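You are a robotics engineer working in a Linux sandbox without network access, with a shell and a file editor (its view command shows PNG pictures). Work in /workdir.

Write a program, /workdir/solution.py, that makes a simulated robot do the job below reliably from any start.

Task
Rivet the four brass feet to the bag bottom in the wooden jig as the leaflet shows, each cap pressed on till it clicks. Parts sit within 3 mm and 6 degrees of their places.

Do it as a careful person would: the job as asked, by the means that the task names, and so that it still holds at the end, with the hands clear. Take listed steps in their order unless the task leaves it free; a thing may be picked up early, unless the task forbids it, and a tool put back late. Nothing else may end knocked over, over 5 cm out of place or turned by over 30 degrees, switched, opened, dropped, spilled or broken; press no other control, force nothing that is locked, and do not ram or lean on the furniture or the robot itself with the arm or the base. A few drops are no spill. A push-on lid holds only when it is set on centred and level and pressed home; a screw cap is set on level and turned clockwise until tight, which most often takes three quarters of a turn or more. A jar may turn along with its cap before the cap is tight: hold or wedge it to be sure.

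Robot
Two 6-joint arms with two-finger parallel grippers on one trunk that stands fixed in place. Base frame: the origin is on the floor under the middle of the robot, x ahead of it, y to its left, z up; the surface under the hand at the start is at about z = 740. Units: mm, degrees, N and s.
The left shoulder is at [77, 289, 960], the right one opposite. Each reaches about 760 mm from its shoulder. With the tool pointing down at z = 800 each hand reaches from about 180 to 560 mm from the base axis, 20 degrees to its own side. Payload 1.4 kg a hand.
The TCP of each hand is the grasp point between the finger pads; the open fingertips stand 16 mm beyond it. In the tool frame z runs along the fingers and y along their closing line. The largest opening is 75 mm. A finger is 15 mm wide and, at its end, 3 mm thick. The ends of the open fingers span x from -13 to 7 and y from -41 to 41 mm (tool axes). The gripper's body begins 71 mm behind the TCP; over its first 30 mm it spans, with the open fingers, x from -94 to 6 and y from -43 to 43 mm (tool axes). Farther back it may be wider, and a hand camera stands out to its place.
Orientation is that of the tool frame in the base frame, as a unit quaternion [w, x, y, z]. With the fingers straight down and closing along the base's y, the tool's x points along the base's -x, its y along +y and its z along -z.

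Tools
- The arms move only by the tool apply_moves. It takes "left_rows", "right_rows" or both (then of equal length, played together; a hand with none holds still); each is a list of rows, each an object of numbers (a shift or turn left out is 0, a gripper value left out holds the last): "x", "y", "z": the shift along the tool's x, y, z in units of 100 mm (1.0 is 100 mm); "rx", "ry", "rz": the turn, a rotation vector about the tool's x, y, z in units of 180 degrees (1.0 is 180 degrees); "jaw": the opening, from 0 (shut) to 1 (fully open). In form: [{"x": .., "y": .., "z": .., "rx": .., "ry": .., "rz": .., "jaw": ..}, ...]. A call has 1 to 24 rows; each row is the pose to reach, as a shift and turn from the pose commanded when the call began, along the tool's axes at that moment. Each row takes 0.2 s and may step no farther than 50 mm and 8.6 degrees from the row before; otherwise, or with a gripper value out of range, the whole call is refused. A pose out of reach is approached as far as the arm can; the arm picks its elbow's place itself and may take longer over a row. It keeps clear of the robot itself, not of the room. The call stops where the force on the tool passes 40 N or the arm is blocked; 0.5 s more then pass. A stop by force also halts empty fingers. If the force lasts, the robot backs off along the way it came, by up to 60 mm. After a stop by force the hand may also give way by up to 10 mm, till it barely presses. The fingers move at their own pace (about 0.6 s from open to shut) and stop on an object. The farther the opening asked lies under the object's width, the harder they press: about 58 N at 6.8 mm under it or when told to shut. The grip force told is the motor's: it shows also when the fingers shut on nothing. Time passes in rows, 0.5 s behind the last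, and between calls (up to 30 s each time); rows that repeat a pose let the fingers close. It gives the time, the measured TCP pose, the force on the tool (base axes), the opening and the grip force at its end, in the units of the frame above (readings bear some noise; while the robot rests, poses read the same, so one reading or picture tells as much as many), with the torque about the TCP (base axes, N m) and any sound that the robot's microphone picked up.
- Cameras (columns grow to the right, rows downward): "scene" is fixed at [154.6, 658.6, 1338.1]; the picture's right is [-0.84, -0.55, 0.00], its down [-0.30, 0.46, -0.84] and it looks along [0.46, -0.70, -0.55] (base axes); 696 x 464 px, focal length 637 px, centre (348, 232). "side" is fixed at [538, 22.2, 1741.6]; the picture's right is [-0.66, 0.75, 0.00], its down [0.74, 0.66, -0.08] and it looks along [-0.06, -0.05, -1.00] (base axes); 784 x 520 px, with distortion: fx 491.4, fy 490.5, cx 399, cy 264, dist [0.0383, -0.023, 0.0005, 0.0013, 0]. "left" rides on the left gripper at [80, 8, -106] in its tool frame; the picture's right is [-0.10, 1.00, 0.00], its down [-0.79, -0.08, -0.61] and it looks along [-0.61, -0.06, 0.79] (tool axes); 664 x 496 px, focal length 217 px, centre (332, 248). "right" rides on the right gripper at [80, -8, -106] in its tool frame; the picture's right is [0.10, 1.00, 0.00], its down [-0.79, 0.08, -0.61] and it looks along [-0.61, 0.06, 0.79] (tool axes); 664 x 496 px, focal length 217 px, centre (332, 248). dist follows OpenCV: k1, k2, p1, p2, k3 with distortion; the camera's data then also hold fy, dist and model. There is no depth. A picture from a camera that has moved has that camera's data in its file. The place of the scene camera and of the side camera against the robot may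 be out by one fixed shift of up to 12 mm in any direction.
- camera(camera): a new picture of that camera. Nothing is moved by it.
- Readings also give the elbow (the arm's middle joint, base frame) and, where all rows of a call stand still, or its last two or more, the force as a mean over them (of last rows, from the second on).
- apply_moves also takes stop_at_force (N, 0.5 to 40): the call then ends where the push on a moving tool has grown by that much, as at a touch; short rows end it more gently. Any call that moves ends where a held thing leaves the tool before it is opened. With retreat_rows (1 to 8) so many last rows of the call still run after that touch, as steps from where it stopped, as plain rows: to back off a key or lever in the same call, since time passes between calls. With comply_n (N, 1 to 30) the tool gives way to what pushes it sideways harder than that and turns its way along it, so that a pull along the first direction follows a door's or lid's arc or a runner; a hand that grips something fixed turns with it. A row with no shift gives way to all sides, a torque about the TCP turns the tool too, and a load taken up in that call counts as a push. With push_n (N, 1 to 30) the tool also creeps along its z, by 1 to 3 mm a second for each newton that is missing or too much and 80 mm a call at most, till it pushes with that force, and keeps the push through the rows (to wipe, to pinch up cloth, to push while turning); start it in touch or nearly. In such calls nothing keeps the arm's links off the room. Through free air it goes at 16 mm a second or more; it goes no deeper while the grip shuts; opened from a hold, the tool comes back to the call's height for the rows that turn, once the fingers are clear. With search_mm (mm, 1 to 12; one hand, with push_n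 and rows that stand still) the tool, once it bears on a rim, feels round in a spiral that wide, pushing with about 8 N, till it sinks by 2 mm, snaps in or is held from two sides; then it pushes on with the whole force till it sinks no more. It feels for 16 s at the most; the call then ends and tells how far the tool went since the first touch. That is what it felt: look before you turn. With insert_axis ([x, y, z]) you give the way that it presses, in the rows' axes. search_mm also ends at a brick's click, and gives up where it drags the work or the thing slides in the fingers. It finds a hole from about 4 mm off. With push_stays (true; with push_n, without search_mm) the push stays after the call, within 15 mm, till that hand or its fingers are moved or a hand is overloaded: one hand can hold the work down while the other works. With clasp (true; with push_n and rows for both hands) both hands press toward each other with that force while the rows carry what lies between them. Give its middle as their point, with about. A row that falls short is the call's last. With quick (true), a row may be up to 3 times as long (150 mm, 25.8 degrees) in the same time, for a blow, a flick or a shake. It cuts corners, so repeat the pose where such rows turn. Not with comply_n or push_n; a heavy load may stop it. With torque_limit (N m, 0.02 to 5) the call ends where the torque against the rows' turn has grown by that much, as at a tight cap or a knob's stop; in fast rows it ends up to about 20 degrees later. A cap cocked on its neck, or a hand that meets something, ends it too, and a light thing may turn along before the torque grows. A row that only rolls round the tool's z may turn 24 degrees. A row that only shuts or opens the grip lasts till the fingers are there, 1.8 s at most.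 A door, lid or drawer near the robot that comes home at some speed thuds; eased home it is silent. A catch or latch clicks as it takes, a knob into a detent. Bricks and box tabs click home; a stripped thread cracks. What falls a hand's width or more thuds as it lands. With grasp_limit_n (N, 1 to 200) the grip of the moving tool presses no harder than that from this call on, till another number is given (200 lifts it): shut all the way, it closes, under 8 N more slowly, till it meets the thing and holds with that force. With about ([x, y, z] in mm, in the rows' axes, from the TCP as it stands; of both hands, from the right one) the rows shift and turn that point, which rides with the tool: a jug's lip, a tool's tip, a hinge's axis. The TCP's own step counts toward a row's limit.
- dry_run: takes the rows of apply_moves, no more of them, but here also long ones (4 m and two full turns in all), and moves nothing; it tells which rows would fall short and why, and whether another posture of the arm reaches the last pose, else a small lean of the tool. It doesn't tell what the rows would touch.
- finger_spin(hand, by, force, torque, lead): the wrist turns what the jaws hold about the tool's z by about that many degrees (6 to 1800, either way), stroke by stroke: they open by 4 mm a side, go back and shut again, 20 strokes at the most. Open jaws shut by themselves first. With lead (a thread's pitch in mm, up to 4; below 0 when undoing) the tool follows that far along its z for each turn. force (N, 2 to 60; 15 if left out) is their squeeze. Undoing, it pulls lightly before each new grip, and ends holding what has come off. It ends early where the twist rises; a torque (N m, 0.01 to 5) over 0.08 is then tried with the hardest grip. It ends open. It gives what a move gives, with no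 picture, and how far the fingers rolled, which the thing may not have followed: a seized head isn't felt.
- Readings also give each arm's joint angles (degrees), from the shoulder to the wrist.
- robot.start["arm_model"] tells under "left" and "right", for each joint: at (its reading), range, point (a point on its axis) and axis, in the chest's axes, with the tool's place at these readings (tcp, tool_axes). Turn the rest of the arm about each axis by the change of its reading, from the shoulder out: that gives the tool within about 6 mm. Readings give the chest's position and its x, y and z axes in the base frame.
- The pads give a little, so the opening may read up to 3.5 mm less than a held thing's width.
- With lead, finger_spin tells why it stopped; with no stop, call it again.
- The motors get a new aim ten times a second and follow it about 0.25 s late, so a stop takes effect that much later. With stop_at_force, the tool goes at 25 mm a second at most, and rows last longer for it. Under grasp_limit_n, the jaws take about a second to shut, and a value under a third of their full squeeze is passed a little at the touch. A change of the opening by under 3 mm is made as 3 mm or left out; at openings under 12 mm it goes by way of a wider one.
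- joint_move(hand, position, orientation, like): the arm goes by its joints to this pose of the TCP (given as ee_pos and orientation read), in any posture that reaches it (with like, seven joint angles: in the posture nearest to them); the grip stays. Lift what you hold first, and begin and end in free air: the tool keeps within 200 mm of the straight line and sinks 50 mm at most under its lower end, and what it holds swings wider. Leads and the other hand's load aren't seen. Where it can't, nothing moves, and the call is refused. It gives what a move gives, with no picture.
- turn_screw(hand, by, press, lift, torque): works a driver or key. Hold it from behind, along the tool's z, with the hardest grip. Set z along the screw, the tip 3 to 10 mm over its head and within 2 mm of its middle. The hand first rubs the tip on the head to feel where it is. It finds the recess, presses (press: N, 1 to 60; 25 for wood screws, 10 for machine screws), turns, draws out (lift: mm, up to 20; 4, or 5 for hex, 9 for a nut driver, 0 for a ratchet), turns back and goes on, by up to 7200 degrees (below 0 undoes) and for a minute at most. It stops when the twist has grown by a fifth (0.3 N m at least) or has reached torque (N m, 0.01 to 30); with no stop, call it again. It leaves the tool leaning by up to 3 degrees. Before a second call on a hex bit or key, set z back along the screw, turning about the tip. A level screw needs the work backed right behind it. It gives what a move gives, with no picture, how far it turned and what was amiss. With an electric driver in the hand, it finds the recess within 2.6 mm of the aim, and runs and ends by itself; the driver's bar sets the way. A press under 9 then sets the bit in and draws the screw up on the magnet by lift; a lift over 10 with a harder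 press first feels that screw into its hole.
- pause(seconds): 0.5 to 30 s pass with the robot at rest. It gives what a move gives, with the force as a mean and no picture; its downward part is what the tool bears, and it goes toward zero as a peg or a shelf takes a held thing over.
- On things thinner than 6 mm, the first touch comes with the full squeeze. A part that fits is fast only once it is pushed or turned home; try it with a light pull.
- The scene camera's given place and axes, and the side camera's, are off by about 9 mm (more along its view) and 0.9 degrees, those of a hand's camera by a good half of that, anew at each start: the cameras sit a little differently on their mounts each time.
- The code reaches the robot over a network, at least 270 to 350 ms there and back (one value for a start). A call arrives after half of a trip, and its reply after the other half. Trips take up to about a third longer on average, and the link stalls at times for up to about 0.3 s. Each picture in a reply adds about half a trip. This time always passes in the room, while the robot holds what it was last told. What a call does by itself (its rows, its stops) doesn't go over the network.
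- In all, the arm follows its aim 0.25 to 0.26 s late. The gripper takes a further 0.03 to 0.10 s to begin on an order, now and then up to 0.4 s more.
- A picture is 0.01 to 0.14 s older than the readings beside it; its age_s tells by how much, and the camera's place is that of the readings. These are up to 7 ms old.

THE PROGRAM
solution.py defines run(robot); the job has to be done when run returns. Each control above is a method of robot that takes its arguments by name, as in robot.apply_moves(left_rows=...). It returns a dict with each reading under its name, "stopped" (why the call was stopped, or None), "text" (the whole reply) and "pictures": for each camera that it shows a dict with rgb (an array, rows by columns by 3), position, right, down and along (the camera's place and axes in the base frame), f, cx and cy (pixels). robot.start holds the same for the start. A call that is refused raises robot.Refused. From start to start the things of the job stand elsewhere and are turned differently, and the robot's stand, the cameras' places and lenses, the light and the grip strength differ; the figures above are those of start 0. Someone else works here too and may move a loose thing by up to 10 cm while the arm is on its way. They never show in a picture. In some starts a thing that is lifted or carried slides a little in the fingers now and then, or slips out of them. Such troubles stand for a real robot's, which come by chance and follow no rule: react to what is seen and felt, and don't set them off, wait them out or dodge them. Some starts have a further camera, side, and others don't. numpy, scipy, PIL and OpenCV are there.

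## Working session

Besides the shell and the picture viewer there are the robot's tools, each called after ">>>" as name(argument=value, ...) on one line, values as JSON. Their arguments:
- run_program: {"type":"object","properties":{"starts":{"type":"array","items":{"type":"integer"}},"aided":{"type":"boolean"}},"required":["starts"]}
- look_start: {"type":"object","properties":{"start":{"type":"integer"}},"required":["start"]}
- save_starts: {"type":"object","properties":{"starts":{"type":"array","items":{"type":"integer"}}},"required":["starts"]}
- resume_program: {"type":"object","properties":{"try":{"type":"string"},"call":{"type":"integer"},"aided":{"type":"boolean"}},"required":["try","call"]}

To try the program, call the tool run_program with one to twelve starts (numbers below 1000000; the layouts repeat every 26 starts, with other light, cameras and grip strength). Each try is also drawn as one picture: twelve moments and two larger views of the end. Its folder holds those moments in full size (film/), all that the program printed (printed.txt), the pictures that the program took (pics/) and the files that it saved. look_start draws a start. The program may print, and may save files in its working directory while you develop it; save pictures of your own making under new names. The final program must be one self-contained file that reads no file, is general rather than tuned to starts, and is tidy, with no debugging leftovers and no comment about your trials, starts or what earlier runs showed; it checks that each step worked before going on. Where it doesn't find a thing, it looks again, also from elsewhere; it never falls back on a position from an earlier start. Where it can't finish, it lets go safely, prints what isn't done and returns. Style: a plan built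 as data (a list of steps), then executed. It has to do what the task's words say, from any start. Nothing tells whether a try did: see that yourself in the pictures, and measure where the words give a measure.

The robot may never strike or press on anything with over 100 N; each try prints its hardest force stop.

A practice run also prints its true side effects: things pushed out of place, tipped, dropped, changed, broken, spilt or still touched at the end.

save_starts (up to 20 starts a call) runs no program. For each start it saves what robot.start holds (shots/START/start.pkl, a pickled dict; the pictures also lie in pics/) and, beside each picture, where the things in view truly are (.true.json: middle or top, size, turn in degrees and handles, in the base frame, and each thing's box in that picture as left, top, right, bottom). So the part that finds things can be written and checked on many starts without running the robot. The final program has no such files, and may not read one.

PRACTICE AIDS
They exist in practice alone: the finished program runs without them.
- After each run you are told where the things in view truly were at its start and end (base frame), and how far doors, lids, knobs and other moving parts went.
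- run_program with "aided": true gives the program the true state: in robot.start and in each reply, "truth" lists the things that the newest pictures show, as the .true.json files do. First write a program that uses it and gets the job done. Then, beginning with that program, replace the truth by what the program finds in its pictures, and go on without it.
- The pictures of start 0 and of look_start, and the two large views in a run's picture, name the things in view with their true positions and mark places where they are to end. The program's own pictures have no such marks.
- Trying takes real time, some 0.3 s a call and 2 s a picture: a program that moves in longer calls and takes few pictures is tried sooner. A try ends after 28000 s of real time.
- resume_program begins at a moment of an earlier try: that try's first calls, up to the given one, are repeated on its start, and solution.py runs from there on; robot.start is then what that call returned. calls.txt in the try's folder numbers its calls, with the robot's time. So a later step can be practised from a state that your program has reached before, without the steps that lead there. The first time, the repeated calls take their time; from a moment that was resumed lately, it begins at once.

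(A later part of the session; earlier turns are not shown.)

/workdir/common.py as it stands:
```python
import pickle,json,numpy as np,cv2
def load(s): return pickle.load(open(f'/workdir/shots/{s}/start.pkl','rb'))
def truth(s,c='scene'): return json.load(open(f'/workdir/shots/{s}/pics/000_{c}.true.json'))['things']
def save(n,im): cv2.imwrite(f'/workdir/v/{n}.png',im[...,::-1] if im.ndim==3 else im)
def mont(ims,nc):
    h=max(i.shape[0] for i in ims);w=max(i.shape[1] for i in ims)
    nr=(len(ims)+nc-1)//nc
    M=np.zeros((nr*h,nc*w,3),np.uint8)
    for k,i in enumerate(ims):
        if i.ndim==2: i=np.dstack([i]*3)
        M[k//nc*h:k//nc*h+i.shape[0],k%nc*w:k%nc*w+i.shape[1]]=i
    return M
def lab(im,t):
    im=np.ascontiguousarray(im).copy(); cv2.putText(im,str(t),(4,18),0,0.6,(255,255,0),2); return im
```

```bash
cd /workdir; cat src/bench.py src/devlog.py src/gripper.py
```

```text
REST_Z = TABLE_Z + 14.0
CELL = 2.0
MAP = np.stack(np.meshgrid(np.arange(210.0, 830.0, CELL), np.arange(-540.0, 540.0, CELL), [TABLE_Z + 7.0], indexing="ij"), axis=-1)[:, :, 0]


def lying(shift, turn=1e-3):
    """The spread of the pose of a thing that lies flat at a known height."""
    return shift, shift, 1e-3, 1e-3, 1e-3, turn


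def find_flat(views, thing, near, others, reach, turn):
    """Looks for a long flat thing within reach and turn of a pose; gives its pose, the share of edges met and their number."""
    poses = [near.moved(turn=UP * angle) for angle in np.arange(-turn, turn + 0.1, 4.0)]
    rough, _ = best_pose(views, thing, poses, grid(reach, 3.0), 2.0)
    return fit_thing(views, thing, rough, others, lying(5.0, 4.0), (6, 4, 3, 2))


def from_above(view, things=()):
    """The view's colours on the map of the table, and where it shows the table well."""
    uv = view.project(MAP)
    sight = view.pose.p - MAP
    distance = np.linalg.norm(sight, axis=2)
    seen = view.sees(uv) & (sight[..., 2] > 0.45 * distance) & (distance < 520.0)
    covered = view.outline_mask([thing.pose(slab.corners()) for thing in things for slab in thing.slabs], 3)
    return view.sample(uv), seen & (view.sample(uv, covered) == 0)


def patches(mask, least_area):
    """The map points of each large patch of a mask."""
    mask = cv2.morphologyEx(mask.astype(np.uint8), cv2.MORPH_OPEN, np.ones((3, 3), np.uint8))
    mask = cv2.morphologyEx(cv2.morphologyEx(mask, cv2.MORPH_CLOSE, np.ones((7, 7), np.uint8)), cv2.MORPH_OPEN, np.ones((11, 11), np.uint8))
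    count, labels, stats, _ = cv2.connectedComponentsWithStats(mask)
    return [MAP[labels == k] for k in range(1, count) if stats[k, cv2.CC_STAT_AREA] * CELL ** 2 > least_area]


def leaflet_behind(points):
    """A standing sheet that leans back from the near edge of a white patch."""
    ys = np.unique(points[:, 1])
    xs = np.array([points[points[:, 1] == y, 0].min() for y in ys])
    half = len(ys) // 2
    slope = np.clip(np.median((xs[half:2 * half] - xs[:half]) / (ys[half:2 * half] - ys[:half])), -0.2, 0.2)
    x0 = np.median(xs - slope * ys)
    along = ys[xs - slope * ys - x0 < 12.0]
    y = (along.min() + along.max()) / 2
    R = rot(UP, -math.degrees(math.atan(slope))) @ rot([0, 1, 0], 25.0)
    return Thing(Pose((x0 + slope * y, y, TABLE_Z + 3.0), R), (Slab(40.0, np.ptp(along) + 10.0, 1.0, 0.0, 300.0, x=20.0),))


def block_at(points):
    """A low wooden block over a patch, with room for whatever stands on it."""
    (x, y), (length, width), angle = cv2.minAreaRect(points[:, :2].astype(np.float32))
    inner = Slab(max(length - 46.0, 10.0), max(width - 46.0, 10.0), 4.0, 0.0, 42.0)
    return Thing(flat_pose(x, y, TABLE_Z, angle), (Slab(length, width, 4.0, 0.0, 13.0), inner))


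def odd_spots(views, things):
    """Places where something small stands out from the bare table, the plainest first, each with how brassy it is."""
    odd, brass, count = np.zeros((3,) + MAP.shape[:2], np.float32)
    for view in views:
        colours, seen = from_above(view, things)
        weight = seen.astype(np.float32)
        filler = cv2.blur(colours * weight[..., None], (31, 31)) / (cv2.blur(weight, (31, 31))[..., None] + 1e-3)
        colours = np.where(seen[..., None], colours, filler)
        table = cv2.medianBlur(np.clip(colours, 0, 255).astype(np.uint8), 13).astype(np.float32)
        weight *= (np.ptp(table, axis=2) < 25.0) & (np.abs(table.mean(axis=2) - GREY) < 55.0)
        odd += weight * np.minimum(np.abs(colours - table).max(axis=2), 40.0)
        brass += weight * (colours[..., 1] - colours[..., 2]) / (colours.sum(axis=2) + 30.0)
        count += weight
    odd, brass = (cv2.GaussianBlur(total / np.maximum(count, 1.0), (0, 0), 2.5) for total in (odd, brass))
    peaks = (odd == cv2.dilate(odd, np.ones((11, 11), np.uint8))) & (odd > 6.0)
    return [(MAP[peaks][k], brass[peaks][k], odd[peaks][k]) for k in np.argsort(-odd[peaks])[:20]]


def best_views(views, point, things, most):
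    """The views that show a point from nearest and steepest."""
    around = point + ring(12.0, 6)[0]
    views = [view for view in views if view.sees(view.project(around)).all() and unhidden(around, view.pose.p, things).sum() > 3]
    return sorted(views, key=lambda view: np.sum((view.pose.p - point) ** 2) / (view.pose.p[2] - TABLE_Z))[:most]


class Bench:
    """What is known of the things on the table, in a frame tied to the jig."""

    def __init__(self):
        self.jig = self.panel = self.stiffener = self.rest = None
        self.feet, self.caps, self.leaflets, self.blocks = [], [], [], []

    @property
    def things(self):
        return [thing for thing in (self.jig, self.panel, self.stiffener, self.rest) if thing] + self.feet + self.caps + self.leaflets + self.blocks

    def find_jig(self, view, near):
        """Places the jig where this view has it, which fixes the frame."""
        jig = Jig(flat_pose(near[0], near[1], TABLE_Z + Jig.height, -90.0))
        fits = []
        for place in [jig.pose.moved((0.0, y, 0.0)) for y in (0.0, 150.0, -150.0)]:
            jig.pose = find_flat([view], jig, place, [], 130.0, 8.0)[0]
            fits.append((*self.fit_camera(view, np.diag([10.0, 10.0, 10.0, 3.0, 3.0, 3.0]) ** 2, jig)[2:], jig.pose))
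        share, _, jig.pose = max(fits, key=lambda fit: fit[0] * min(fit[1], 200))
        self.jig = jig if share > 0.8 else None

    def fit_camera(self, view, covariance, jig):
        """The shift and turn of the camera that lay the jig's edges on the picture's; their covariance, the share met and their number."""
        base, count = view.pose, [0]

        def sights(x):
            view.pose = base.moved(x[:3], x[3:])
            edges = visible_edges(view, jig, self.things).placed(jig.pose)
            count[0] = len(edges)
            return [(view, edges, lambda y: view.project(edges.points, base.moved(y[:3], y[3:])))]

        sight = jig.pose.p - base.p
        axes = np.linalg.svd(sight[None])[2]
        seeming_shift = axes @ np.hstack([-np.eye(3), -np.cross(np.eye(3), sight).T * math.pi / 180])
        spread = seeming_shift @ covariance @ seeming_shift.T
        doubt = math.sqrt(np.linalg.eigvalsh(spread).max())
        fits = [(*fit_edges(sights, covariance, (4, 3, 2, 2) if doubt < 3.0 else (5, 4, 4, 3, 3, 2, 2, 2)), count[0])]
        for depth in (0.0, 1.2, -1.2, 2.4, -2.4):
            if max(fit[2] for fit in fits) > 0.93 or doubt < 3.0 or (depth and spread[0, 0] < 25.0):
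                break
            view.pose, along = base, depth * math.sqrt(spread[0, 0]) * axes[0]
            shifts = along + grid(3.5 * doubt, max(1.0, doubt / 8), axes[1:])
            shift = shifts[shift_scores(view, jig, jig.pose, shifts, 2.0 if doubt > 4.0 else 0.8).argmax()]
            start = covariance @ seeming_shift.T @ np.linalg.solve(spread, axes @ shift)
            fits.append((*fit_edges(sights, covariance, (8, 6, 6, 4, 4, 3, 3, 2, 2, 2), start), count[0]))
        view.pose = base
        return max(fits, key=lambda fit: fit[2])

    def sight_jig(self, view, doubt):
        """The camera's pose and its covariance from the jig in the picture alone, or None; doubt bounds the search."""
        x, covariance, share, count = self.fit_camera(view, doubt, self.jig)
        if share < 0.8 or count < 40:
            return None
        alone = np.linalg.inv(np.linalg.inv(covariance) - 0.97 * np.linalg.inv(doubt))
        return view.pose.moved(*np.split(alone @ np.linalg.solve(covariance, x), 2)), alone

    def anchor(self, arm, view):
        """Lets the arm's calibration learn from the jig where the view shows it, and sets the view's camera accordingly."""
        view.pose, doubt = arm.calibration.expect(*view.posture)
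        sighting = self.sight_jig(view, 3.0 * doubt)
        view.anchored = sighting is not None
        if view.anchored:
            arm.calibration.learn(*view.posture, *sighting)
            view.pose = arm.calibration.eye(*view.posture)

    def calibrate(self, arm, views):
        """Goes over an arm's views together, so that no early misfit stays."""
        for _ in range(2):
            for view in views:
                view.pose = arm.calibration.eye(*view.posture)
            sightings = [self.sight_jig(view, np.diag([5.0, 5.0, 5.0, 1.0, 1.0, 1.0]) ** 2) for view in views]
            arm.calibration.forget()
            for view, sighting in zip(views, sightings):
                if sighting:
                    arm.calibration.learn(*view.posture, *sighting)
        for view in views:
            view.pose = arm.calibration.eye(*view.posture)

    def look(self, arm, anchored=True):
        view = arm.photograph()
        if self.jig and anchored:
            self.anchor(arm, view)
        if arm.load:
            arm.load.pose = arm.tool @ arm.grip
        return view

    def find_plates(self, views):
        """Finds the panel, the stiffener behind it and the rest that they lie on."""
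        near = self.jig.pose.moved((100.0, 0.0, REST_Z - self.jig.pose.p[2]))
        plates = []
        for kind, reach, turn in ((Panel, 160.0, 12.0), (Stiffener, 40.0, 4.0)):
            plate = kind(near)
            for _ in range(2):
                chosen = best_views(views, plate.pose.p, [], 4)
                if not chosen:
                    return
                plate.pose, share, count = find_flat(chosen, plate, plate.pose, [self.jig] + plates, reach, turn)
                reach, turn = 12.0, 4.0
            if share < 0.5:
                return
            plates.append(plate)
            near = plate.pose @ Pose((0.0, 87.0, 0.0))
        self.panel, self.stiffener = plates
        self.rest = Rest(self.panel.pose @ Pose((0.0, 44.0, 0.0)))

    def find_scenery(self, views):
        """Notes the leaflets and the wooden blocks that are not part of the job."""
        layers = [np.ma.masked_array(colours, np.repeat(~seen[..., None], 3, axis=2)) for colours, seen in map(from_above, views)]
        colours = np.ma.median(np.ma.stack(layers), axis=0).filled(0.0)
        level, warmth = colours.mean(axis=2), (colours[..., 0] - colours[..., 2]) / (colours.sum(axis=2) + 10.0)
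        behind = MAP[..., 0] > self.jig.pose.p[0] + 130.0
        table = np.ma.median(np.ma.masked_array(level, behind | (np.abs(warmth) > 0.04) | (level == 0)), axis=0).filled(GREY)
        free = np.min([thing.distance(MAP) for thing in (self.jig, self.panel, self.rest)], axis=0) > 20.0
        self.leaflets = [leaflet_behind(points) for points in patches(behind & (level > 1.33 * table) & (warmth < 0.05), 2000.0)]
        blocks = [block_at(points) for points in patches(free & (warmth > 0.05), 4000.0)]
        self.blocks = [block for block in blocks if all(sheet.pose.inv()(block.pose.p)[0] < -20.0 for sheet in self.leaflets)]

    def find_parts(self, views):
        """Adds the feet and caps that these views show standing on the table, the plainest first, up to four of each."""
        found = []
        for spot, brass, _ in odd_spots(views, self.things):
            part = (Foot if brass > 0.06 else Cap)(flat_pose(spot[0], spot[1], TABLE_Z))
            chosen = best_views(views, spot, self.things, 4)
            if chosen and self.in_work_area(spot):
                rough, score = best_pose(chosen, part, [part.pose], grid(14.0, 1.0))
                part.pose = fit_thing(chosen, part, rough, self.things, lying(2.0), (2, 2))[0]
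                found.append((score, part))
        for score, part in sorted(found, key=lambda find: -find[0]):
            kind = self.feet if isinstance(part, Foot) else self.caps
            if score > 0.4 and len(kind) < len(HOLES) and clearance(part.pose.p[None] + 6.0 * UP, self.things) > 5.0:
                kind.append(part)

    def in_work_area(self, point):
        """Whether a point is clear of the other kit and on the jig's side of it."""
        middle = self.jig.pose.p[1]
        return all(block.distance(point) > 10.0 and (point[1] - middle) / (block.pose.p[1] - middle) < 1.0 for block in self.blocks)
import pickle, traceback, time as _time
np.set_printoptions(precision=2, suppress=True, linewidth=220)
_LOG = open('log.txt', 'w')
_S = dict(n=0, depth=0, view=None, bench=None, pic=0, job=None)
def LOG(*a):
    print(' ' * _S['depth'] + ' '.join(str(x) for x in a), file=_LOG, flush=True)
def _overlay():
    v, b = _S['view'], _S['bench']
    if v is None: return
    _S['view'] = None
    im = cv2.resize(np.clip(v.image[:380], 0, 255).astype(np.uint8), None, fx=2, fy=2, interpolation=cv2.INTER_CUBIC)
    for t in b.things:
        if hasattr(t, 'edges'):
            for p in v.project(visible_edges(v, t, b.things).placed(t.pose).points):
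                cv2.circle(im, (int((p[0] * 2 + .5) * 16), int((p[1] * 2 + .5) * 16)), 11, (0, 255, 0), -1, cv2.LINE_AA, 4)
    cv2.imwrite('o_%03d.jpg' % _S['n'], im[..., ::-1], [1, 88])
    _VIEWS.append(dict(n=_S['n'], pic=_S['pic'], p=v.pose.p, R=v.pose.R, hidden=np.packbits(v.hidden), things=[(type(t).__name__, t.pose.p.copy(), t.pose.R.copy()) for t in b.things]))
_VIEWS = []
class _Proxy:
    def __init__(s, r): s.r = r; s.start = r.start; s.Refused = r.Refused
    def __getattr__(s, name):
        def call(**k):
            _overlay(); _S['n'] += 1
            rep = getattr(s.r, name)(**k)
            if name == 'camera':
                _S['pic'] += 1
                _S['truth'] = rep.get('truth')
            else:
                h = 'left' if 'left_rows' in k else 'right'
                o = {a: b for a, b in k.items() if not a.endswith('rows')}
                extra = [x for x in rep['text'].split('\n') if not x.startswith(('left_', 'right_', 't:', 'chest', 'truth'))]
                _S['last'] = '#%d t%.0f F%s w%.1f g%.0f' % (_S['n'], rep['t'], np.array(rep[h + '_ft_force']).round(), rep[h + '_grip_width'], rep[h + '_grip_force'])
                if o or rep['stopped'] or any('sound' in x.lower() or 'hear' in x.lower() for x in extra): LOG('CALL', _S['last'], {a: (np.round(b, 2).tolist()) for a, b in o.items()}, rep['stopped'], extra, {a: rep[a] for a in rep if 'sound' in a})
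            return rep
        return call
def _wrap(owner, name, before=None, after=None):
    ns = owner if isinstance(owner, dict) else None
    f = ns[name] if ns else getattr(owner, name)
    def g(*a, **k):
        if before: LOG(before(*a, **k))
        _S['depth'] += 1 if before else 0
        try: r = f(*a, **k)
        except Trouble as e:
            LOG('!!', name, repr(e)); raise
        finally: _S['depth'] -= 1 if before else 0
        if after:
            t = after(r, *a, **k)
            if t: LOG(t)
        return r
    if ns: ns[name] = g
    else: setattr(owner, name, g)
def _tl(T): return 'lean%.0f roll%.0f yaw%.0f' % (math.degrees(math.asin(-T.R[2, 0])), math.degrees(math.asin(T.R[2, 1])), (T.yaw + 360) % 360 - 180)
def _look(r, b, arm, *a, **k):
    _S['view'], _S['bench'] = r, b
    return 'look #%d %s' % (_S['n'], 'anchored' if getattr(r, 'anchored', 0) else '')
_G = globals()
_wrap(Bench, 'look', None, _look)
_wrap(Bench, 'fit_camera', None, lambda r, b, v, *a: '  cam %s share %.2f n%d' % (r[0], r[2], r[3]))
_wrap(Arm, 'glide', None, lambda r, arm, goal, *a, **k: 'glide %s to %s err %s' % (_S['last'], goal.p.round(1), goal.offset_to(arm.tool)))
_wrap(_G, 'fit_thing', None, lambda r, views, thing, base, *a, **k: '  fit %s %s d%s share %.2f n%d' % (thing.name, r[0].p.round(1), thing.pose.offset_to(r[0]), r[1], r[2]) if len(views) == 1 else None)
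_wrap(_G, 'take', lambda b, arm, thing, grip, turned, *a: 'TAKE %s %s at %s %s grip %s q %s' % (arm.hand, thing.name, thing.pose.p.round(), _tl(turned @ grip.inv()), grip.p.round(1), arm.joints(turned @ grip.inv()).round()))
_wrap(_G, 'put', lambda b, arm, seat, *a: 'PUT %s at %s' % (arm.load.name, seat.p.round(1)))
_wrap(_G, 'see_load', None, lambda r, b, arm, *a: '  load at %s tilt %.1f grip %s' % (arm.load.pose.p.round(1), arm.load.tilt, arm.grip.p))
for _n in ('survey', 'seat_part', 'draw_near', 'lay_plate'):
    if hasattr(Job, _n): _wrap(Job, _n, lambda *a, _n=_n: '== %s #%d' % (_n, _S['n']))
_run = run
def run(robot):
    pickle.dump(robot.start, open('start.pkl', 'wb'))
    t0 = _time.process_time()
    try: _run(_Proxy(robot))
    except Exception:
        LOG(traceback.format_exc()); print(traceback.format_exc()[-300:])
    _overlay(); pickle.dump(_VIEWS, open('views.pkl', 'wb'))
    print('calls', _S['n'], 'cpu %.0f' % (_time.process_time() - t0))
FULL_OPENING = 75.0
FINGER_FRONT, FINGER_TIP = 6.2, 16.0
FINGER_Z = np.array([16.0, 13.5, 8.0, 0.0, -9.0, -16.0, -24.0, -32.0, -42.0, -62.0])
FINGER_THICK = np.array([2.8, 3.4, 4.6, 6.1, 7.7, 10.4, 13.7, 17.1, 21.3, 22.0])
FINGER_BACK = np.array([-5.0, -8.0, -13.6, -21.4, -29.2, -35.4, -42.4, -49.1, -58.5, -80.0])


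def finger_profile(z, values):
    return np.interp(-np.asarray(z, float), -FINGER_Z, values)


def box_points(low, high, step):
    ticks = [np.linspace(a, b, 2 + int((b - a) / step)) for a, b in zip(low, high)]
    points = np.stack(np.meshgrid(*ticks), axis=-1).reshape(-1, 3)
    return points[np.any((points == low) | (points == high), axis=1)]


def finger_points():
    """Points on a finger whose pad lies in the plane y = 0."""
    points = []
    for z in np.concatenate([np.arange(16.0, -20.0, -3.0), np.arange(-20.0, -63.0, -6.0)]):
        back, thick = finger_profile(z, FINGER_BACK), finger_profile(z, FINGER_THICK)
        for share in np.linspace(0.0, 1.0, int(min((FINGER_FRONT - back) / 3.0, 8.0)) + 1):
            x = FINGER_FRONT + share * (back - FINGER_FRONT)
            points += [(x, 0.0, z), (x, thick + share * (3.0 - thick) * 0.7, z)]
        points += [(FINGER_FRONT, y, z) for y in np.arange(4.0, thick - 2.0, 4.0)]
    return np.array(points)


FINGER = finger_points()
HEEL = box_points((-100.0, 0.0, -72.0), (FINGER_FRONT, 22.0, -62.0), 12.0)
PALM = box_points((-94.0, -43.0, -101.0), (6.0, 43.0, -71.0), 12.0)
RACK = box_points((-10.0, -38.0, -71.0), (6.0, 38.0, -54.0), 12.0)
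MOTOR = np.vstack([ring(33.0, 16, (-44.0, 0.0, z))[0] for z in (-101.0, -130.0, -160.0, -200.0)])
CAMERA_BOOM = np.vstack([np.array([92.0, 0.0, -122.0]) + box_points((-1.0,) * 3, (1.0,) * 3, 1.0) @ rot([0, 1, 0], 38.0) * 13.0,
                         np.linspace((0.0, 0.0, -140.0), (80.0, 0.0, -120.0), 8)])


def gripper_solids(opening):
    """The gripper as convex sets of points in the tool frame."""
    apart = np.array([0.0, opening / 2, 0.0])
    moving = (FINGER[FINGER[:, 2] >= -11.0], FINGER[FINGER[:, 2] <= -11.0], HEEL)
    return [(part + apart) * (1.0, side, 1.0) for part in moving for side in (1.0, -1.0)] + [RACK, PALM, MOTOR]


def gripper_points(opening):
    return np.vstack(gripper_solids(opening) + [CAMERA_BOOM])


def finger_edges(opening):
    """The fingers' outline as the hand's camera sees it."""
    def front(z):
        return np.column_stack([np.full(len(z), 6.0), opening / 2 + finger_profile(z, FINGER_THICK), z])

    def back(z):
        return np.column_stack([finger_profile(z, FINGER_BACK), opening / 2 + np.interp(-z, (-11, 0, 32), (0.23, 0.66, 2.42)), z])

    edges = Edges([(6.4, opening / 2 + y, FINGER_TIP) for y in (0.8, 1.0, 1.2)], (0, 1, 0), -UP, DARK)
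    for line, z, inward in ((front, np.linspace(13, -41, 36), -1.0), (back, np.linspace(10, -31, 20), 1.0)):
        edges = edges + Edges(line(z), line(z - 0.3) - line(z + 0.3), (0.0, inward, 0.0), DARK)
    return edges + edges.placed(Pose(R=np.diag([1.0, -1.0, 1.0])))


def fit_mount(picture, given, opening):
    """Where the camera sits on the gripper, from the open fingers in its picture: pose, covariance and share of edges met."""
    view, edges = View(picture), finger_edges(opening)
    view.image = 60.0 * np.log(view.image + 15.0)

    def sights(x):
        view.pose = given.moved(x[:3], x[3:])
        return [(view, edges, lambda y: view.project(edges.points, given.moved(y[:3], y[3:])))]

    fits = []
    for depth in (-16.0, -8.0, 0.0, 8.0, 16.0):
        view.pose = given.moved(depth * given.R[:, 2])
        shifts = grid(16.0, 0.6, given.R.T[:2])
        scores = view.edge_scores(view.project(edges.points + shifts[:, None]), edges.in_picture(view)[1], edges.tint)
        start = np.concatenate([depth * given.R[:, 2] - shifts[scores.argmax()], np.zeros(3)])
        fits.append(fit_edges(sights, (5.0, 5.0, 5.0, 0.4, 0.4, 0.4), (6, 4, 3, 2), start))
    x, covariance, share = max(fits, key=lambda fit: fit[2])
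    return given.moved(x[:3], x[3:]), covariance, share
```

```bash
cd /workdir; cat src/vis.py; cat ed.py mo.py ld.py lay.py
```

```text
TABLE_Z = 740.0
GREY = 110.0
EDGE_NOISE = 1.6


class Pose:
    """A rigid placement: rotation R and position p."""

    def __init__(self, p=(0.0, 0.0, 0.0), R=None):
        self.p = np.array(p, float)
        self.R = np.eye(3) if R is None else np.array(R, float)

    def __matmul__(self, other):
        return Pose(self.p + self.R @ other.p, self.R @ other.R)

    def __call__(self, points):
        return np.asarray(points, float) @ self.R.T + self.p

    def inv(self):
        return Pose(-self.R.T @ self.p, self.R.T)

    def moved(self, shift=(0.0, 0.0, 0.0), turn=None):
        """Shifted, and turned about its own origin, along the outer axes."""
        return Pose(self.p + shift, self.R if turn is None else from_rotvec(turn) @ self.R)

    def offset_to(self, other):
        return np.concatenate([other.p - self.p, rotvec(other.R @ self.R.T)])

    @property
    def yaw(self):
        return math.degrees(math.atan2(self.R[1, 0], self.R[0, 0]))


def flat_pose(x, y, z, yaw=0.0):
    return Pose((x, y, z), rot(UP, yaw))


class View:
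    """A picture with its camera; its colours are scaled so that the table is a neutral grey."""

    def __init__(self, picture, pose=None):
        self.image = np.asarray(picture["rgb"], np.float32)
        self.given = Pose(picture["position"], Rotation.from_matrix(
            np.column_stack([picture["right"], picture["down"], picture["along"]])).as_matrix())
        self.pose = pose or self.given
        self.f = np.array([picture["f"], picture.get("fy", picture["f"])], float)
        self.centre = np.array([picture["cx"] - 0.5, picture["cy"] - 0.5])
        self.dist = np.array(picture["dist"], float) if "dist" in picture else None
        self.hidden = np.zeros(self.image.shape[:2], np.uint8)
        self.slopes = {}

    def balance(self):
        xs, ys = np.meshgrid(np.arange(260.0, 700.0, 8.0), np.arange(-450.0, 330.0, 8.0))
        uv = self.project(np.column_stack([xs.ravel(), ys.ravel(), np.full(xs.size, TABLE_Z)]))
        uv = uv[self.sees(uv)]
        colours = self.sample(uv) if len(uv) > 50 else self.image.reshape(-1, 3)[::50]
        level = colours.mean(axis=1)
        colours = colours[(np.ptp(colours, axis=1) < 0.35 * level) & (level > 0.7 * np.median(level))]
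        if len(colours):
            self.image = self.image * (GREY / np.median(colours, axis=0)).astype(np.float32)
        return self

    def project(self, points, pose=None):
        pose = pose or self.pose
        v = (np.asarray(points, float) - pose.p) @ pose.R
        xy = np.clip(v[..., :2] / np.maximum(v[..., 2:], 1e-3), -20, 20)
        if self.dist is not None:
            k1, k2, p1, p2, k3 = self.dist
            x, y = xy[..., 0], xy[..., 1]
            r2 = x * x + y * y
            gain = np.where(r2 < 1.5, 1 + r2 * (k1 + r2 * (k2 + r2 * k3)), 2.0)
            xy = np.stack([x * gain + 2 * p1 * x * y + p2 * (r2 + 2 * x * x),
                           y * gain + p1 * (r2 + 2 * y * y) + 2 * p2 * x * y], axis=-1)
        return xy * self.f + self.centre

    def sees(self, uv, margin=2):
        h, w = self.hidden.shape
        u, v = np.rint(uv[..., 0]).astype(int), np.rint(uv[..., 1]).astype(int)
        inside = (u >= margin) & (u < w - margin) & (v >= margin) & (v < h - margin)
        return inside & (self.hidden[np.clip(v, 0, h - 1), np.clip(u, 0, w - 1)] == 0)

    def sample(self, uv, image=None):
        image = self.image if image is None else image
        grid = np.asarray(uv, np.float32)
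        grid = grid[:, None] if grid.ndim == 2 else grid
        out = cv2.remap(image, grid[..., 0], grid[..., 1], cv2.INTER_LINEAR, borderMode=cv2.BORDER_REPLICATE)
        return out[:, 0] if np.ndim(uv) == 2 else out

    def edge_scores(self, uv, normal, tint, blur=0.8):
        """For each row of pixels, how well edges with these normals show there (0 to 1)."""
        if blur not in self.slopes:
            smooth = cv2.GaussianBlur(self.image, (0, 0), blur)
            self.slopes[blur] = [np.ascontiguousarray(np.gradient(smooth, axis=axis)) for axis in (1, 0)]
        right, down = (self.sample(uv, slope) for slope in self.slopes[blur])
        across = right * normal[:, :1] + down * normal[:, 1:]
        along = right * normal[:, 1:] - down * normal[:, :1]
        tinted = np.sum(across * tint, axis=2) - np.abs(np.sum(along * tint, axis=2))
        plain = np.sqrt(np.mean(across ** 2, axis=2)) - np.sqrt(np.mean(along ** 2, axis=2))
        strength = np.where(tint.any(axis=1), tinted, plain) * self.sees(uv)
        return np.mean(np.tanh(np.maximum(strength * (1.0 + blur) / 9.0, -0.3)), axis=1)

    def outline_mask(self, solids, grow=2, pose=None):
        """The pixels covered by the convex hulls of these sets of points."""
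        pose = pose or self.pose
        mask = np.zeros_like(self.hidden)
        for points in solids:
            points = points[(points - pose.p) @ pose.R[:, 2] > 5.0]
            if len(points) > 2:
                cv2.fillConvexPoly(mask, cv2.convexHull(np.rint(self.project(points, pose)).astype(np.int32)), 1)
        return cv2.dilate(mask, np.ones((2 * grow + 1,) * 2, np.uint8)) if grow else mask


class Edges:
    """Points on a thing's edges in its own frame, each with a neighbour along the edge and a point on the thing's side of it.

    tint weighs red, green and blue so that the thing stands out; a zero tint takes any contrast."""

    def __init__(self, points, along, inward, tint):
        self.points = np.asarray(points, float).reshape(-1, 3)
        self.along = np.broadcast_to(np.asarray(along, float), self.points.shape)
        self.inward = np.broadcast_to(np.asarray(inward, float), self.points.shape)
        self.tint = np.broadcast_to(np.asarray(tint, float), self.points.shape)

    def __len__(self):
        return len(self.points)

    def __getitem__(self, keep):
        return Edges(self.points[keep], self.along[keep], self.inward[keep], self.tint[keep])

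    def __add__(self, other):
        return Edges(*(np.vstack([getattr(self, k), getattr(other, k)]) for k in ("points", "along", "inward", "tint")))

    def placed(self, pose):
        return Edges(pose(self.points), self.along @ pose.R.T, self.inward @ pose.R.T, self.tint)

    def in_picture(self, view):
        """Pixels of the points, and unit normals that point into the thing."""
        uv = view.project(self.points)
        along = view.project(self.points + 0.1 * self.along) - uv
        normal = along[:, ::-1] * [-1.0, 1.0] / np.maximum(np.linalg.norm(along, axis=1, keepdims=True), 1e-9)
        side = np.sum(normal * (view.project(self.points + 0.1 * self.inward) - uv), axis=1, keepdims=True)
        return uv, normal * np.where(side < 0, -1.0, 1.0)


def edge_strength(view, uv, normal, tint, steps):
    """The contrast across each edge at these pixel offsets along its normal."""
    lines = uv[:, None] + steps[None, :, None] * normal[:, None]
    sideways = normal[:, None, ::-1] * [-0.8, 0.8]
    change = sum(view.sample(lines + 0.7 * normal[:, None] + k * sideways)
                 - view.sample(lines - 0.7 * normal[:, None] + k * sideways) for k in (-1, 0, 1)) / 3
    tinted = np.einsum("nkc,nc->nk", change, tint)
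    return np.where(tint.any(axis=1, keepdims=True), tinted, np.sqrt(np.mean(change ** 2, axis=2)))


def match_edges(view, edges, reach, floor=3.0):
    """For each edge point: pixel, normal, offset to the picture's edge and a weight (0 where there is none)."""
    uv, normal = edges.in_picture(view)
    steps = np.arange(-reach - 0.5, reach + 0.51, 0.5)
    strength = edge_strength(view, uv, normal, edges.tint, steps)
    middle = strength[:, 1:-1]
    peaks = np.where((middle >= strength[:, :-2]) & (middle > strength[:, 2:]), middle, 0.0)
    best = np.argmax(peaks * np.exp(-0.5 * (steps[1:-1] / reach) ** 2), axis=1)
    rows = np.arange(len(uv))
    before, top, after = (strength[rows, best + k] for k in range(3))
    offset = steps[best + 1] + 0.25 * (before - after) / np.minimum(before - 2 * top + after, -1e-6)
    weight = np.clip((peaks[rows, best] - floor) / (2 * floor), 0.0, 1.0)
    return uv, normal, np.where(weight > 0, offset, 0.0), weight


def fit_edges(sights, sigma, reaches, start=None):
    """Adjusts parameters (prior: zero, with spread sigma) till modelled edges lie on the pictures' edges.

    sights(x) gives a list of (view, edges, pixels): the visible edges for the parameters x, and a
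    function that gives their pixels for parameters near x.  Returns the parameters, their
    covariance and the share of edge points that were met."""
    sigma = np.asarray(sigma, float)
    root = np.diag(1 / sigma) if sigma.ndim == 1 else np.linalg.cholesky(np.linalg.inv(sigma)).T
    n = len(root)
    x = np.zeros(n) if start is None else np.array(start, float)
    information, share = root.T @ root, 0.0
    for reach in reaches:
        slopes, offsets, weights = [], [], []
        for view, edges, pixels in sights(x):
            if len(edges):
                uv, normal, offset, weight = match_edges(view, edges, reach)
                slopes.append(np.column_stack([np.sum((pixels(x + 0.01 * e) - uv) * normal, axis=1) / 0.01 for e in np.eye(n)]))
                offsets.append(offset)
                weights.append(weight)
        if not slopes:
            return x, np.linalg.inv(root.T @ root), 0.0
        J, offset, weight = np.vstack(slopes), np.concatenate(offsets), np.concatenate(weights)
        step = np.zeros(n)
        for scale in np.geomspace(reach, max(0.5, reach / 5), 6):
            w = weight / (1 + ((offset - J @ step) / scale) ** 2) ** 2 / EDGE_NOISE ** 2
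            information = J.T @ (J * w[:, None]) + root.T @ root
            step = np.linalg.solve(information, J.T @ (w * offset) - root.T @ root @ x)
        x = x + step
        share = float(np.mean((weight > 0) & (np.abs(offset - J @ step) < 1.0)))
    return x, np.linalg.inv(information), share


def ring(radius, count, centre=(0.0, 0.0, 0.0)):
    """Points of a level circle, and its outward normals."""
    a = np.linspace(0, 2 * np.pi, count, endpoint=False)
    out = np.column_stack([np.cos(a), np.sin(a), np.zeros(count)])
    return centre + radius * out, out


def rounded_outline(length, width, radius, step=3.0):
    """Points round a level rectangle with rounded corners, and its outward normals."""
    a, b = length / 2 - radius, width / 2 - radius
    points, normals = [], []
    for s in (1.0, -1.0):
        for x in np.linspace(-a, a, int(2 * a / step)):
            points.append((x, s * width / 2, 0.0))
            normals.append((0.0, s, 0.0))
        for y in np.linspace(-b, b, int(3 * b / step)):
            points.append((s * length / 2, y, 0.0))
            normals.append((s, 0.0, 0.0))
    for out in (heading(angle) for angle in range(15, 360, 30)):
        points.append(np.sign(out) * [a, b, 0.0] + radius * out)
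        normals.append(out)
    return np.array(points), np.array(normals)


def level_edges(points, inward, tint):
    return Edges(points, np.cross(UP, inward), inward, tint)
def sub(f,a,b):
    f='/workdir/src/'+f+'.py';s=open(f).read(); assert a in s,(f,a); open(f,'w').write(s.replace(a,b,1))
def between(f,a,b,new):
    f='/workdir/src/'+f+'.py';s=open(f).read(); i=s.index(a); j=s.index(b,i) if b else len(s); open(f,'w').write(s[:i]+new+s[j:])
import sys,cv2,numpy as np
from common import mont,lab
# usage: mo.py run ncol scale box(x0,y0,x1,y1 in 2x px | all) n1 n2 ...
run,nc,sc,box=sys.argv[1],int(sys.argv[2]),float(sys.argv[3]),sys.argv[4]
ims=[]
for n in sys.argv[5:]:
    r=run
    if ':' in n: r,n=n.split(':');r=run.split('_')[0]+'_start'+r
    im=cv2.imread(f'/workdir/runs/{r}/o_{int(n):03d}.jpg')
    if box!='all': b=list(map(int,box.split(',')));im=im[b[1]:b[3],b[0]:b[2]]
    ims.append(lab(cv2.resize(im,None,fx=sc,fy=sc,interpolation=cv2.INTER_AREA if sc<1 else cv2.INTER_CUBIC),n))
cv2.imwrite('/workdir/v/m.png',mont(ims,nc))
from dev import *
def srcs(names): return '\n\n'.join(open(f'/workdir/src/{n}.py').read() for n in names if os.path.exists(f'/workdir/src/{n}.py'))
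MODS=['kin','vis','things','gripper','arm','bench','reach','holds','hands','job']
for _n in MODS:
    if os.path.exists(f'/workdir/src/{_n}.py'): exec(compile(open(f'/workdir/src/{_n}.py').read(),f'/workdir/src/{_n}.py','exec'))
from common import *
def layout(i):
  T={}
  for c in ['scene','side','left','right']:
    for t in truth(i,c): T[(t['name'],tuple(t['centre']))]=t
  d={}
  for (n,c),t in T.items(): d.setdefault(n,[]).append(t)
  return d
```

```bash
cd /workdir; ls runs/011_start4 | head -20; grep -n "==" runs/011_start4/log.txt; awk '/== lay_plate/{c++} c>=1' runs/011_start4/log.txt | grep -v "  cam " | cut -c1-260
```

```text
calls.txt
film
film.png
log.txt
o_002.jpg
o_004.jpg
o_006.jpg
o_008.jpg
o_010.jpg
o_012.jpg
o_014.jpg
o_016.jpg
o_018.jpg
o_021.jpg
o_023.jpg
o_025.jpg
o_027.jpg
o_029.jpg
o_031.jpg
o_033.jpg
1:== survey #0
75:== seat_part #35
114:== seat_part #57
153:== seat_part #78
191:== seat_part #98
229:== lay_plate #118
268:== lay_plate #140
269: == draw_near #140
== lay_plate #118
 TAKE left red panel at [556.  66. 754.] lean-10 roll-0 yaw89 grip [ 0.7  0.  15.5] q [ 17.  69.  48.  60.  79. 107.]
  look #120 anchored
    fit red panel [556.5  66.  754. ] d[ 0.6  -0.28 -0.   -0.   -0.    0.18] share 0.86 n200
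  glide #121 t216 F[-0.  1. -0.] w75.0 g0 to [556.5  69.4 783.1] err [-0.7  -1.57  0.49 -0.03 -0.29 -0.07]
  look #122 
    fit red panel [556.2  65.5 754. ] d[-0.24 -0.48  0.   -0.   -0.   -0.11] share 0.93 n176
  glide #123 t219 F[-0. -0.  1.] w75.0 g0 to [556.3  68.9 769.1] err [ 0.26 -0.45  1.69 -0.02 -0.28  0.11]
  CALL #124 t220 F[ 4. -1. -2.] w58.2 g0 {'grasp_limit_n': 15.0} None ["left joints allow a turn about the tool's z of: [30.0, -10.0]"] {}
  look #125 anchored
    fit red panel [555.2  65.4 755.4] d[ 0.09 -0.53  0.97  0.02 -0.03 -0.06] share 0.93 n125
    load at [555.2  65.4 755.4] tilt 0.3 grip [-0.96 -0.1  14.88]
  glide #126 t223 F[-0. -0. -1.] w57.6 g14 to [555.2  67.1 800.2] err [-1.3   0.55 -3.28  0.05  0.39  0.09]
  look #127 anchored
    fit red panel [554.   65.8 782.3] d[ 0.01  0.12 -0.05  0.05  0.28  0.04] share 0.85 n124
    load at [554.   65.8 782.3] tilt 1.0 grip [-1.09 -0.1  14.91]
 PUT red panel at [463.   79.4 765. ]
  look #130 anchored
    fit red panel [462.5  79.1 797.4] d[ 0.08  0.04 -0.04  0.05  0.03  0.02] share 0.87 n124
    load at [462.5  79.1 797.4] tilt 0.4 grip [-1.06 -0.03 14.95]
  glide #131 t235 F[-1.  1.  0.] w57.6 g13 to [463.1  77.8 800.9] err [-0.86  0.31 -1.37 -0.01  0.02  0.07]
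  look #132 anchored
    fit red panel [463.3  79.  784.9] d[ 0.05 -0.06  0.22 -0.07 -0.16  0.02] share 0.90 n125
    load at [463.3  79.  784.9] tilt 0.1 grip [-1.08  0.03 14.72]
  glide #133 t237 F[-0.  0.  1.] w57.6 g14 to [463.1  77.8 797.2] err [-0.75  0.31 -2.25  0.04  0.17 -0.07]
  glide #134 t239 F[-1.  0.  0.] w57.6 g15 to [463.1  77.8 797.2] err [ 0.33 -0.03  1.25 -0.14 -0.15 -0.03]
  glide #135 t241 F[-1. -0.  2.] w57.6 g14 to [463.1  77.8 778.2] err [-1.11  0.7   2.06  0.02 -0.01  0.08]
  look #136 anchored
    fit red panel [462.9  79.2 766.1] d[-0.   -0.11  0.15  0.02  0.01 -0.03] share 0.94 n112
    load at [462.9  79.2 766.1] tilt 0.1 grip [-1.16  0.02 14.55]
  glide #138 t246 F[-0.  0.  1.] w68.4 g0 to [463.4  77.1 811.9] err [ 0.1  -0.61 -0.45  0.25  0.25 -0.12]
 look #140 anchored
== lay_plate #140
 == draw_near #140
  look #142 
    fit stiffener [642.2  65.5 754. ] d[ 0.13  0.13 -0.    0.    0.   -0.34] share 0.83 n198
  glide #144 t260 F[ 3. -1.  0.] w0.0 g0 to [638.4  67.5 777.7] err [-0.73  0.61 -0.17  0.05  0.24  0.04]
  glide #145 t262 F[-1. -0.  1.] w0.0 g0 to [638.4  67.5 770.7] err [ 0.12 -0.37  3.95 -0.06 -0.07  0.14]
  glide #146 t265 F[ 2.  1. -0.] w0.0 g0 to [606.7  67.8 770.7] err [ 4.4  -0.24  4.61 -0.28 -1.28  0.31]
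  glide #147 t267 F[ 1. -1. -0.] w0.0 g0 to [575.   68.1 770.7] err [-0.47 -0.13  0.38  0.01 -0.01 -0.11]
  glide #148 t270 F[ 3. -1. -2.] w0.0 g0 to [543.2  68.5 770.7] err [-1.42 -0.53  0.57 -0.13  0.1  -0.16]
  glide #149 t272 F[-0.  0. -0.] w0.0 g0 to [541.8  67.9 796.3] err [-2.44  1.69 -0.77  0.03  0.17  0.06]
  look #151 anchored
    fit stiffener [638.   64.4 754. ] d[91.11 -1.92 -0.    0.    0.    0.35] share 0.92 n196
Traceback (most recent call last):
  File "solution.py", line 1504, in run
    try: _run(_Proxy(robot))
         ~~~~^^^^^^^^^^^^^^^
  File "solution.py", line 1430, in run
    job.lay_plate(job.bench.stiffener)
    ~~~~~~~~~~~~~^^^^^^^^^^^^^^^^^^^^^
  File "solution.py", line 1476, in g
    try: r = f(*a, **k)
             ~^^^^^^^^^
  File "solution.py", line 1419, in lay_plate
    take(bench, arm, plate, grip, turned)
    ~~~~^^^^^^^^^^^^^^^^^^^^^^^^^^^^^^^^^
  File "solution.py", line 1474, in g
    if before: LOG(before(*a, **k))
                   ~~~~~~^^^^^^^^^
  File "solution.py", line 1495, in <lambda>
    _wrap(_G, 'take', lambda b, arm, thing, grip, turned, *a: 'TAKE %s %s at %s %s grip %s q %s' % (arm.hand, thing.name, thing.pose.p.round(), _tl(turned @ grip.inv()), grip.p.round(1), arm.joints(turned @ grip.inv()).round()))
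                                                                                                    ^^^^^^^^
AttributeError: 'NoneType' object has no attribute 'hand'
```

```bash
cd /workdir; awk '/== seat_part/{c++} c==1' runs/011_start4/log.txt | grep -v "  cam " | cut -c1-330; ls start0/pics
```

```text
== seat_part #35
 TAKE left foot at [466. 281. 740.] lean10 roll0 yaw-0 grip [ 4.6  0.  34.6] q [ 2. 41. 98. 32. 89.  2.]
  look #38 anchored
    fit foot [466.9 280.4 740. ] d[ 0.47 -0.65 -0.   -0.   -0.    0.  ] share 0.86 n42
  glide #39 t94 F[-0.  0.  1.] w26.1 g0 to [465.4 280.4 788.8] err [ 0.13 -0.16 -0.56  0.08 -0.06 -0.05]
  look #40 
    fit foot [467.  280.2 740. ] d[ 0.13 -0.17 -0.   -0.   -0.    0.  ] share 0.91 n44
  glide #41 t96 F[ 0. -0.  1.] w26.1 g0 to [465.6 280.2 774.8] err [ 0.4   0.11 -0.49  0.07 -0.06  0.06]
  CALL #42 t97 F[-2.  0.  1.] w4.5 g46 {'grasp_limit_n': 30.0} None ["left joints allow a turn about the tool's z of: [120.0, -120.0]"] {}
  look #43 anchored
    fit foot [467.5 280.5 740. ] d[ 0.28 -0.14  0.    0.03 -0.02  0.  ] share 0.54 n35
    load at [467.5 280.5 740. ] tilt 0.1 grip [ 4.71 -0.14 34.04]
  glide #44 t100 F[ 0. -2. -2.] w4.8 g31 to [466.2 280.6 804.4] err [-1.07  0.9  -0.29 -0.02 -0.01  0.23]
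  look #45 anchored
    fit foot [466.2 281.  769.3] d[ 0.16 -0.01 -0.   -0.    0.03  0.  ] share 0.66 n35
    load at [466.2 281.  769.3] tilt 0.1 grip [ 4.56 -0.15 34.07]
 PUT foot at [477.3   4.  750.7]
  look #47 anchored
    fit foot [479.    4.5 775.4] d[ 0.13 -0.19  0.    0.03  0.01  0.  ] share 0.37 n35
    load at [479.    4.5 775.4] tilt 0.1 grip [ 4.35 -0.24 34.1 ]
  glide #48 t107 F[ 0. -0.  0.] w4.8 g31 to [475.9   5.1 796.3] err [ 0.27 -0.47 -0.91  0.   -0.12 -0.  ]
  look #49 anchored
    fit foot [478.9   4.  760.9] d[ 0.57 -0.39  0.    0.02  0.02  0.  ] share 0.45 n33
    load at [478.9   4.  760.9] tilt 0.1 grip [ 3.67 -0.27 34.22]
  glide #50 t109 F[ 4. -2. -2.] w4.8 g31 to [475.3   5.5 792.8] err [ 0.2   0.84 -0.71 -0.17 -0.04 -0.03]
  glide #51 t110 F[ 2. -1.  1.] w4.8 g31 to [475.3   5.5 792.8] err [-0.16 -0.32 -0.82 -0.05 -0.07  0.02]
  glide #52 t112 F[ 2. -2.  1.] w4.8 g30 to [475.3   5.5 783.5] err [ 0.89 -0.39  1.12 -0.06 -0.08  0.  ]
  look #53 anchored
    fit foot [478.3   3.7 750.2] d[-0.01 -0.01 -0.    0.   -0.    0.  ] share 0.25 n20
    load at [478.3   3.7 750.2] tilt 0.1 grip [ 3.67 -0.29 34.22]
  glide #55 t116 F[-0. -0.  0.] w17.7 g0 to [475.4   5.1 814. ] err [-0.28  0.57 -2.36  0.21  0.21 -0.12]
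 look #57 anchored
000_left.json
000_left.png
000_right.json
000_right.png
000_scene.json
000_scene.png
000_side.json
000_side.png
```

View /workdir/runs/011_start4/film.png

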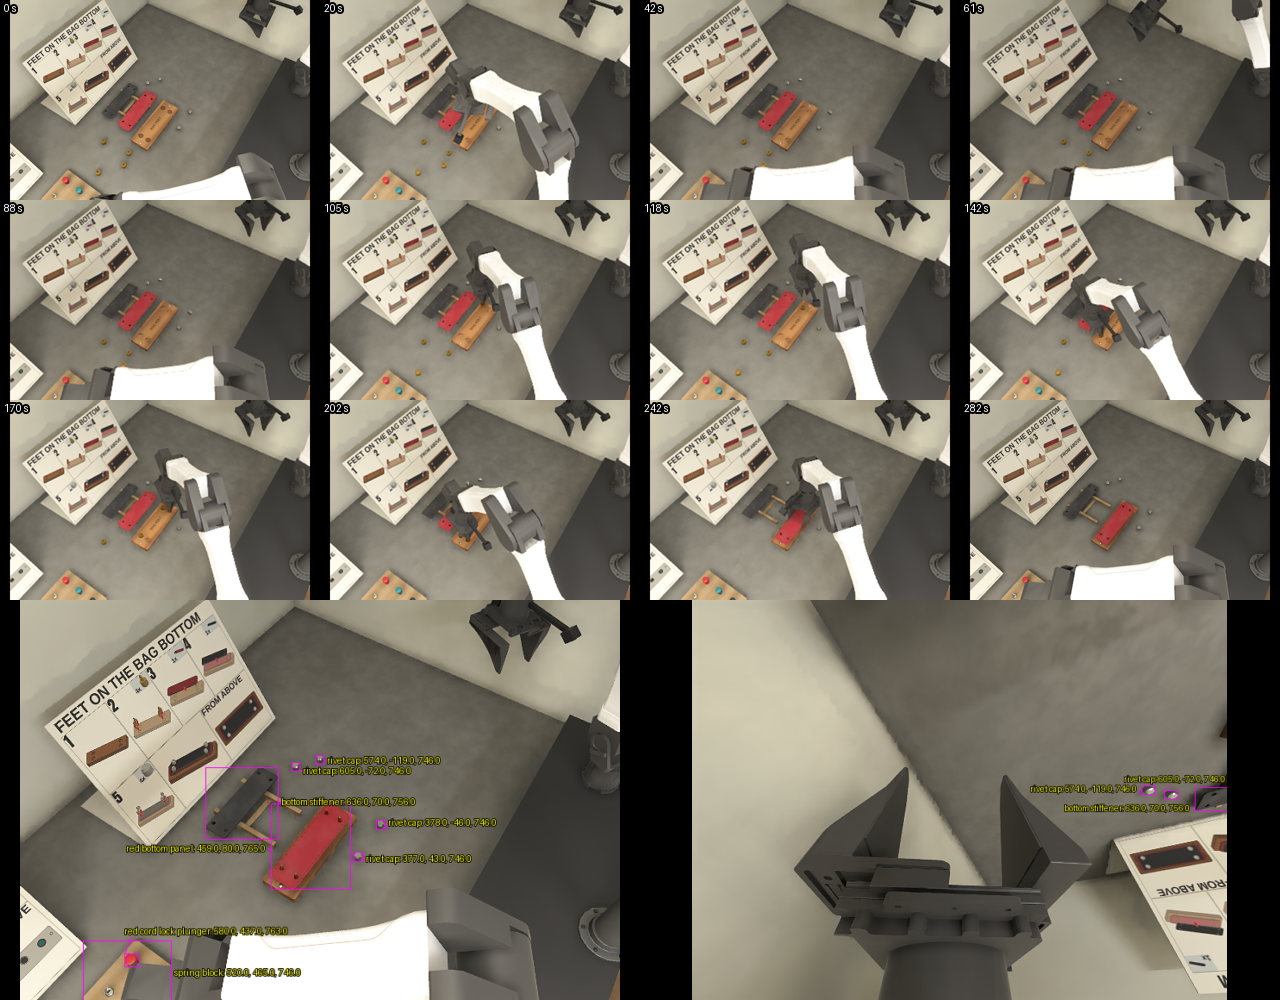

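```bash
cd /workdir; python mo.py 011_start4 2 0.6 all 140 142 151 136; cat runs/011_start4/calls.txt | tail -12 | cut -c1-400
```

```text
141 252.9 s apply_moves
142 253.3 s camera
143 258.4 s apply_moves
144 260.5 s apply_moves
145 262.2 s apply_moves
146 264.7 s apply_moves
147 267.2 s apply_moves
148 269.6 s apply_moves
149 271.5 s apply_moves
150 276.2 s apply_moves
151 276.5 s camera
152 281.4 s apply_moves
```

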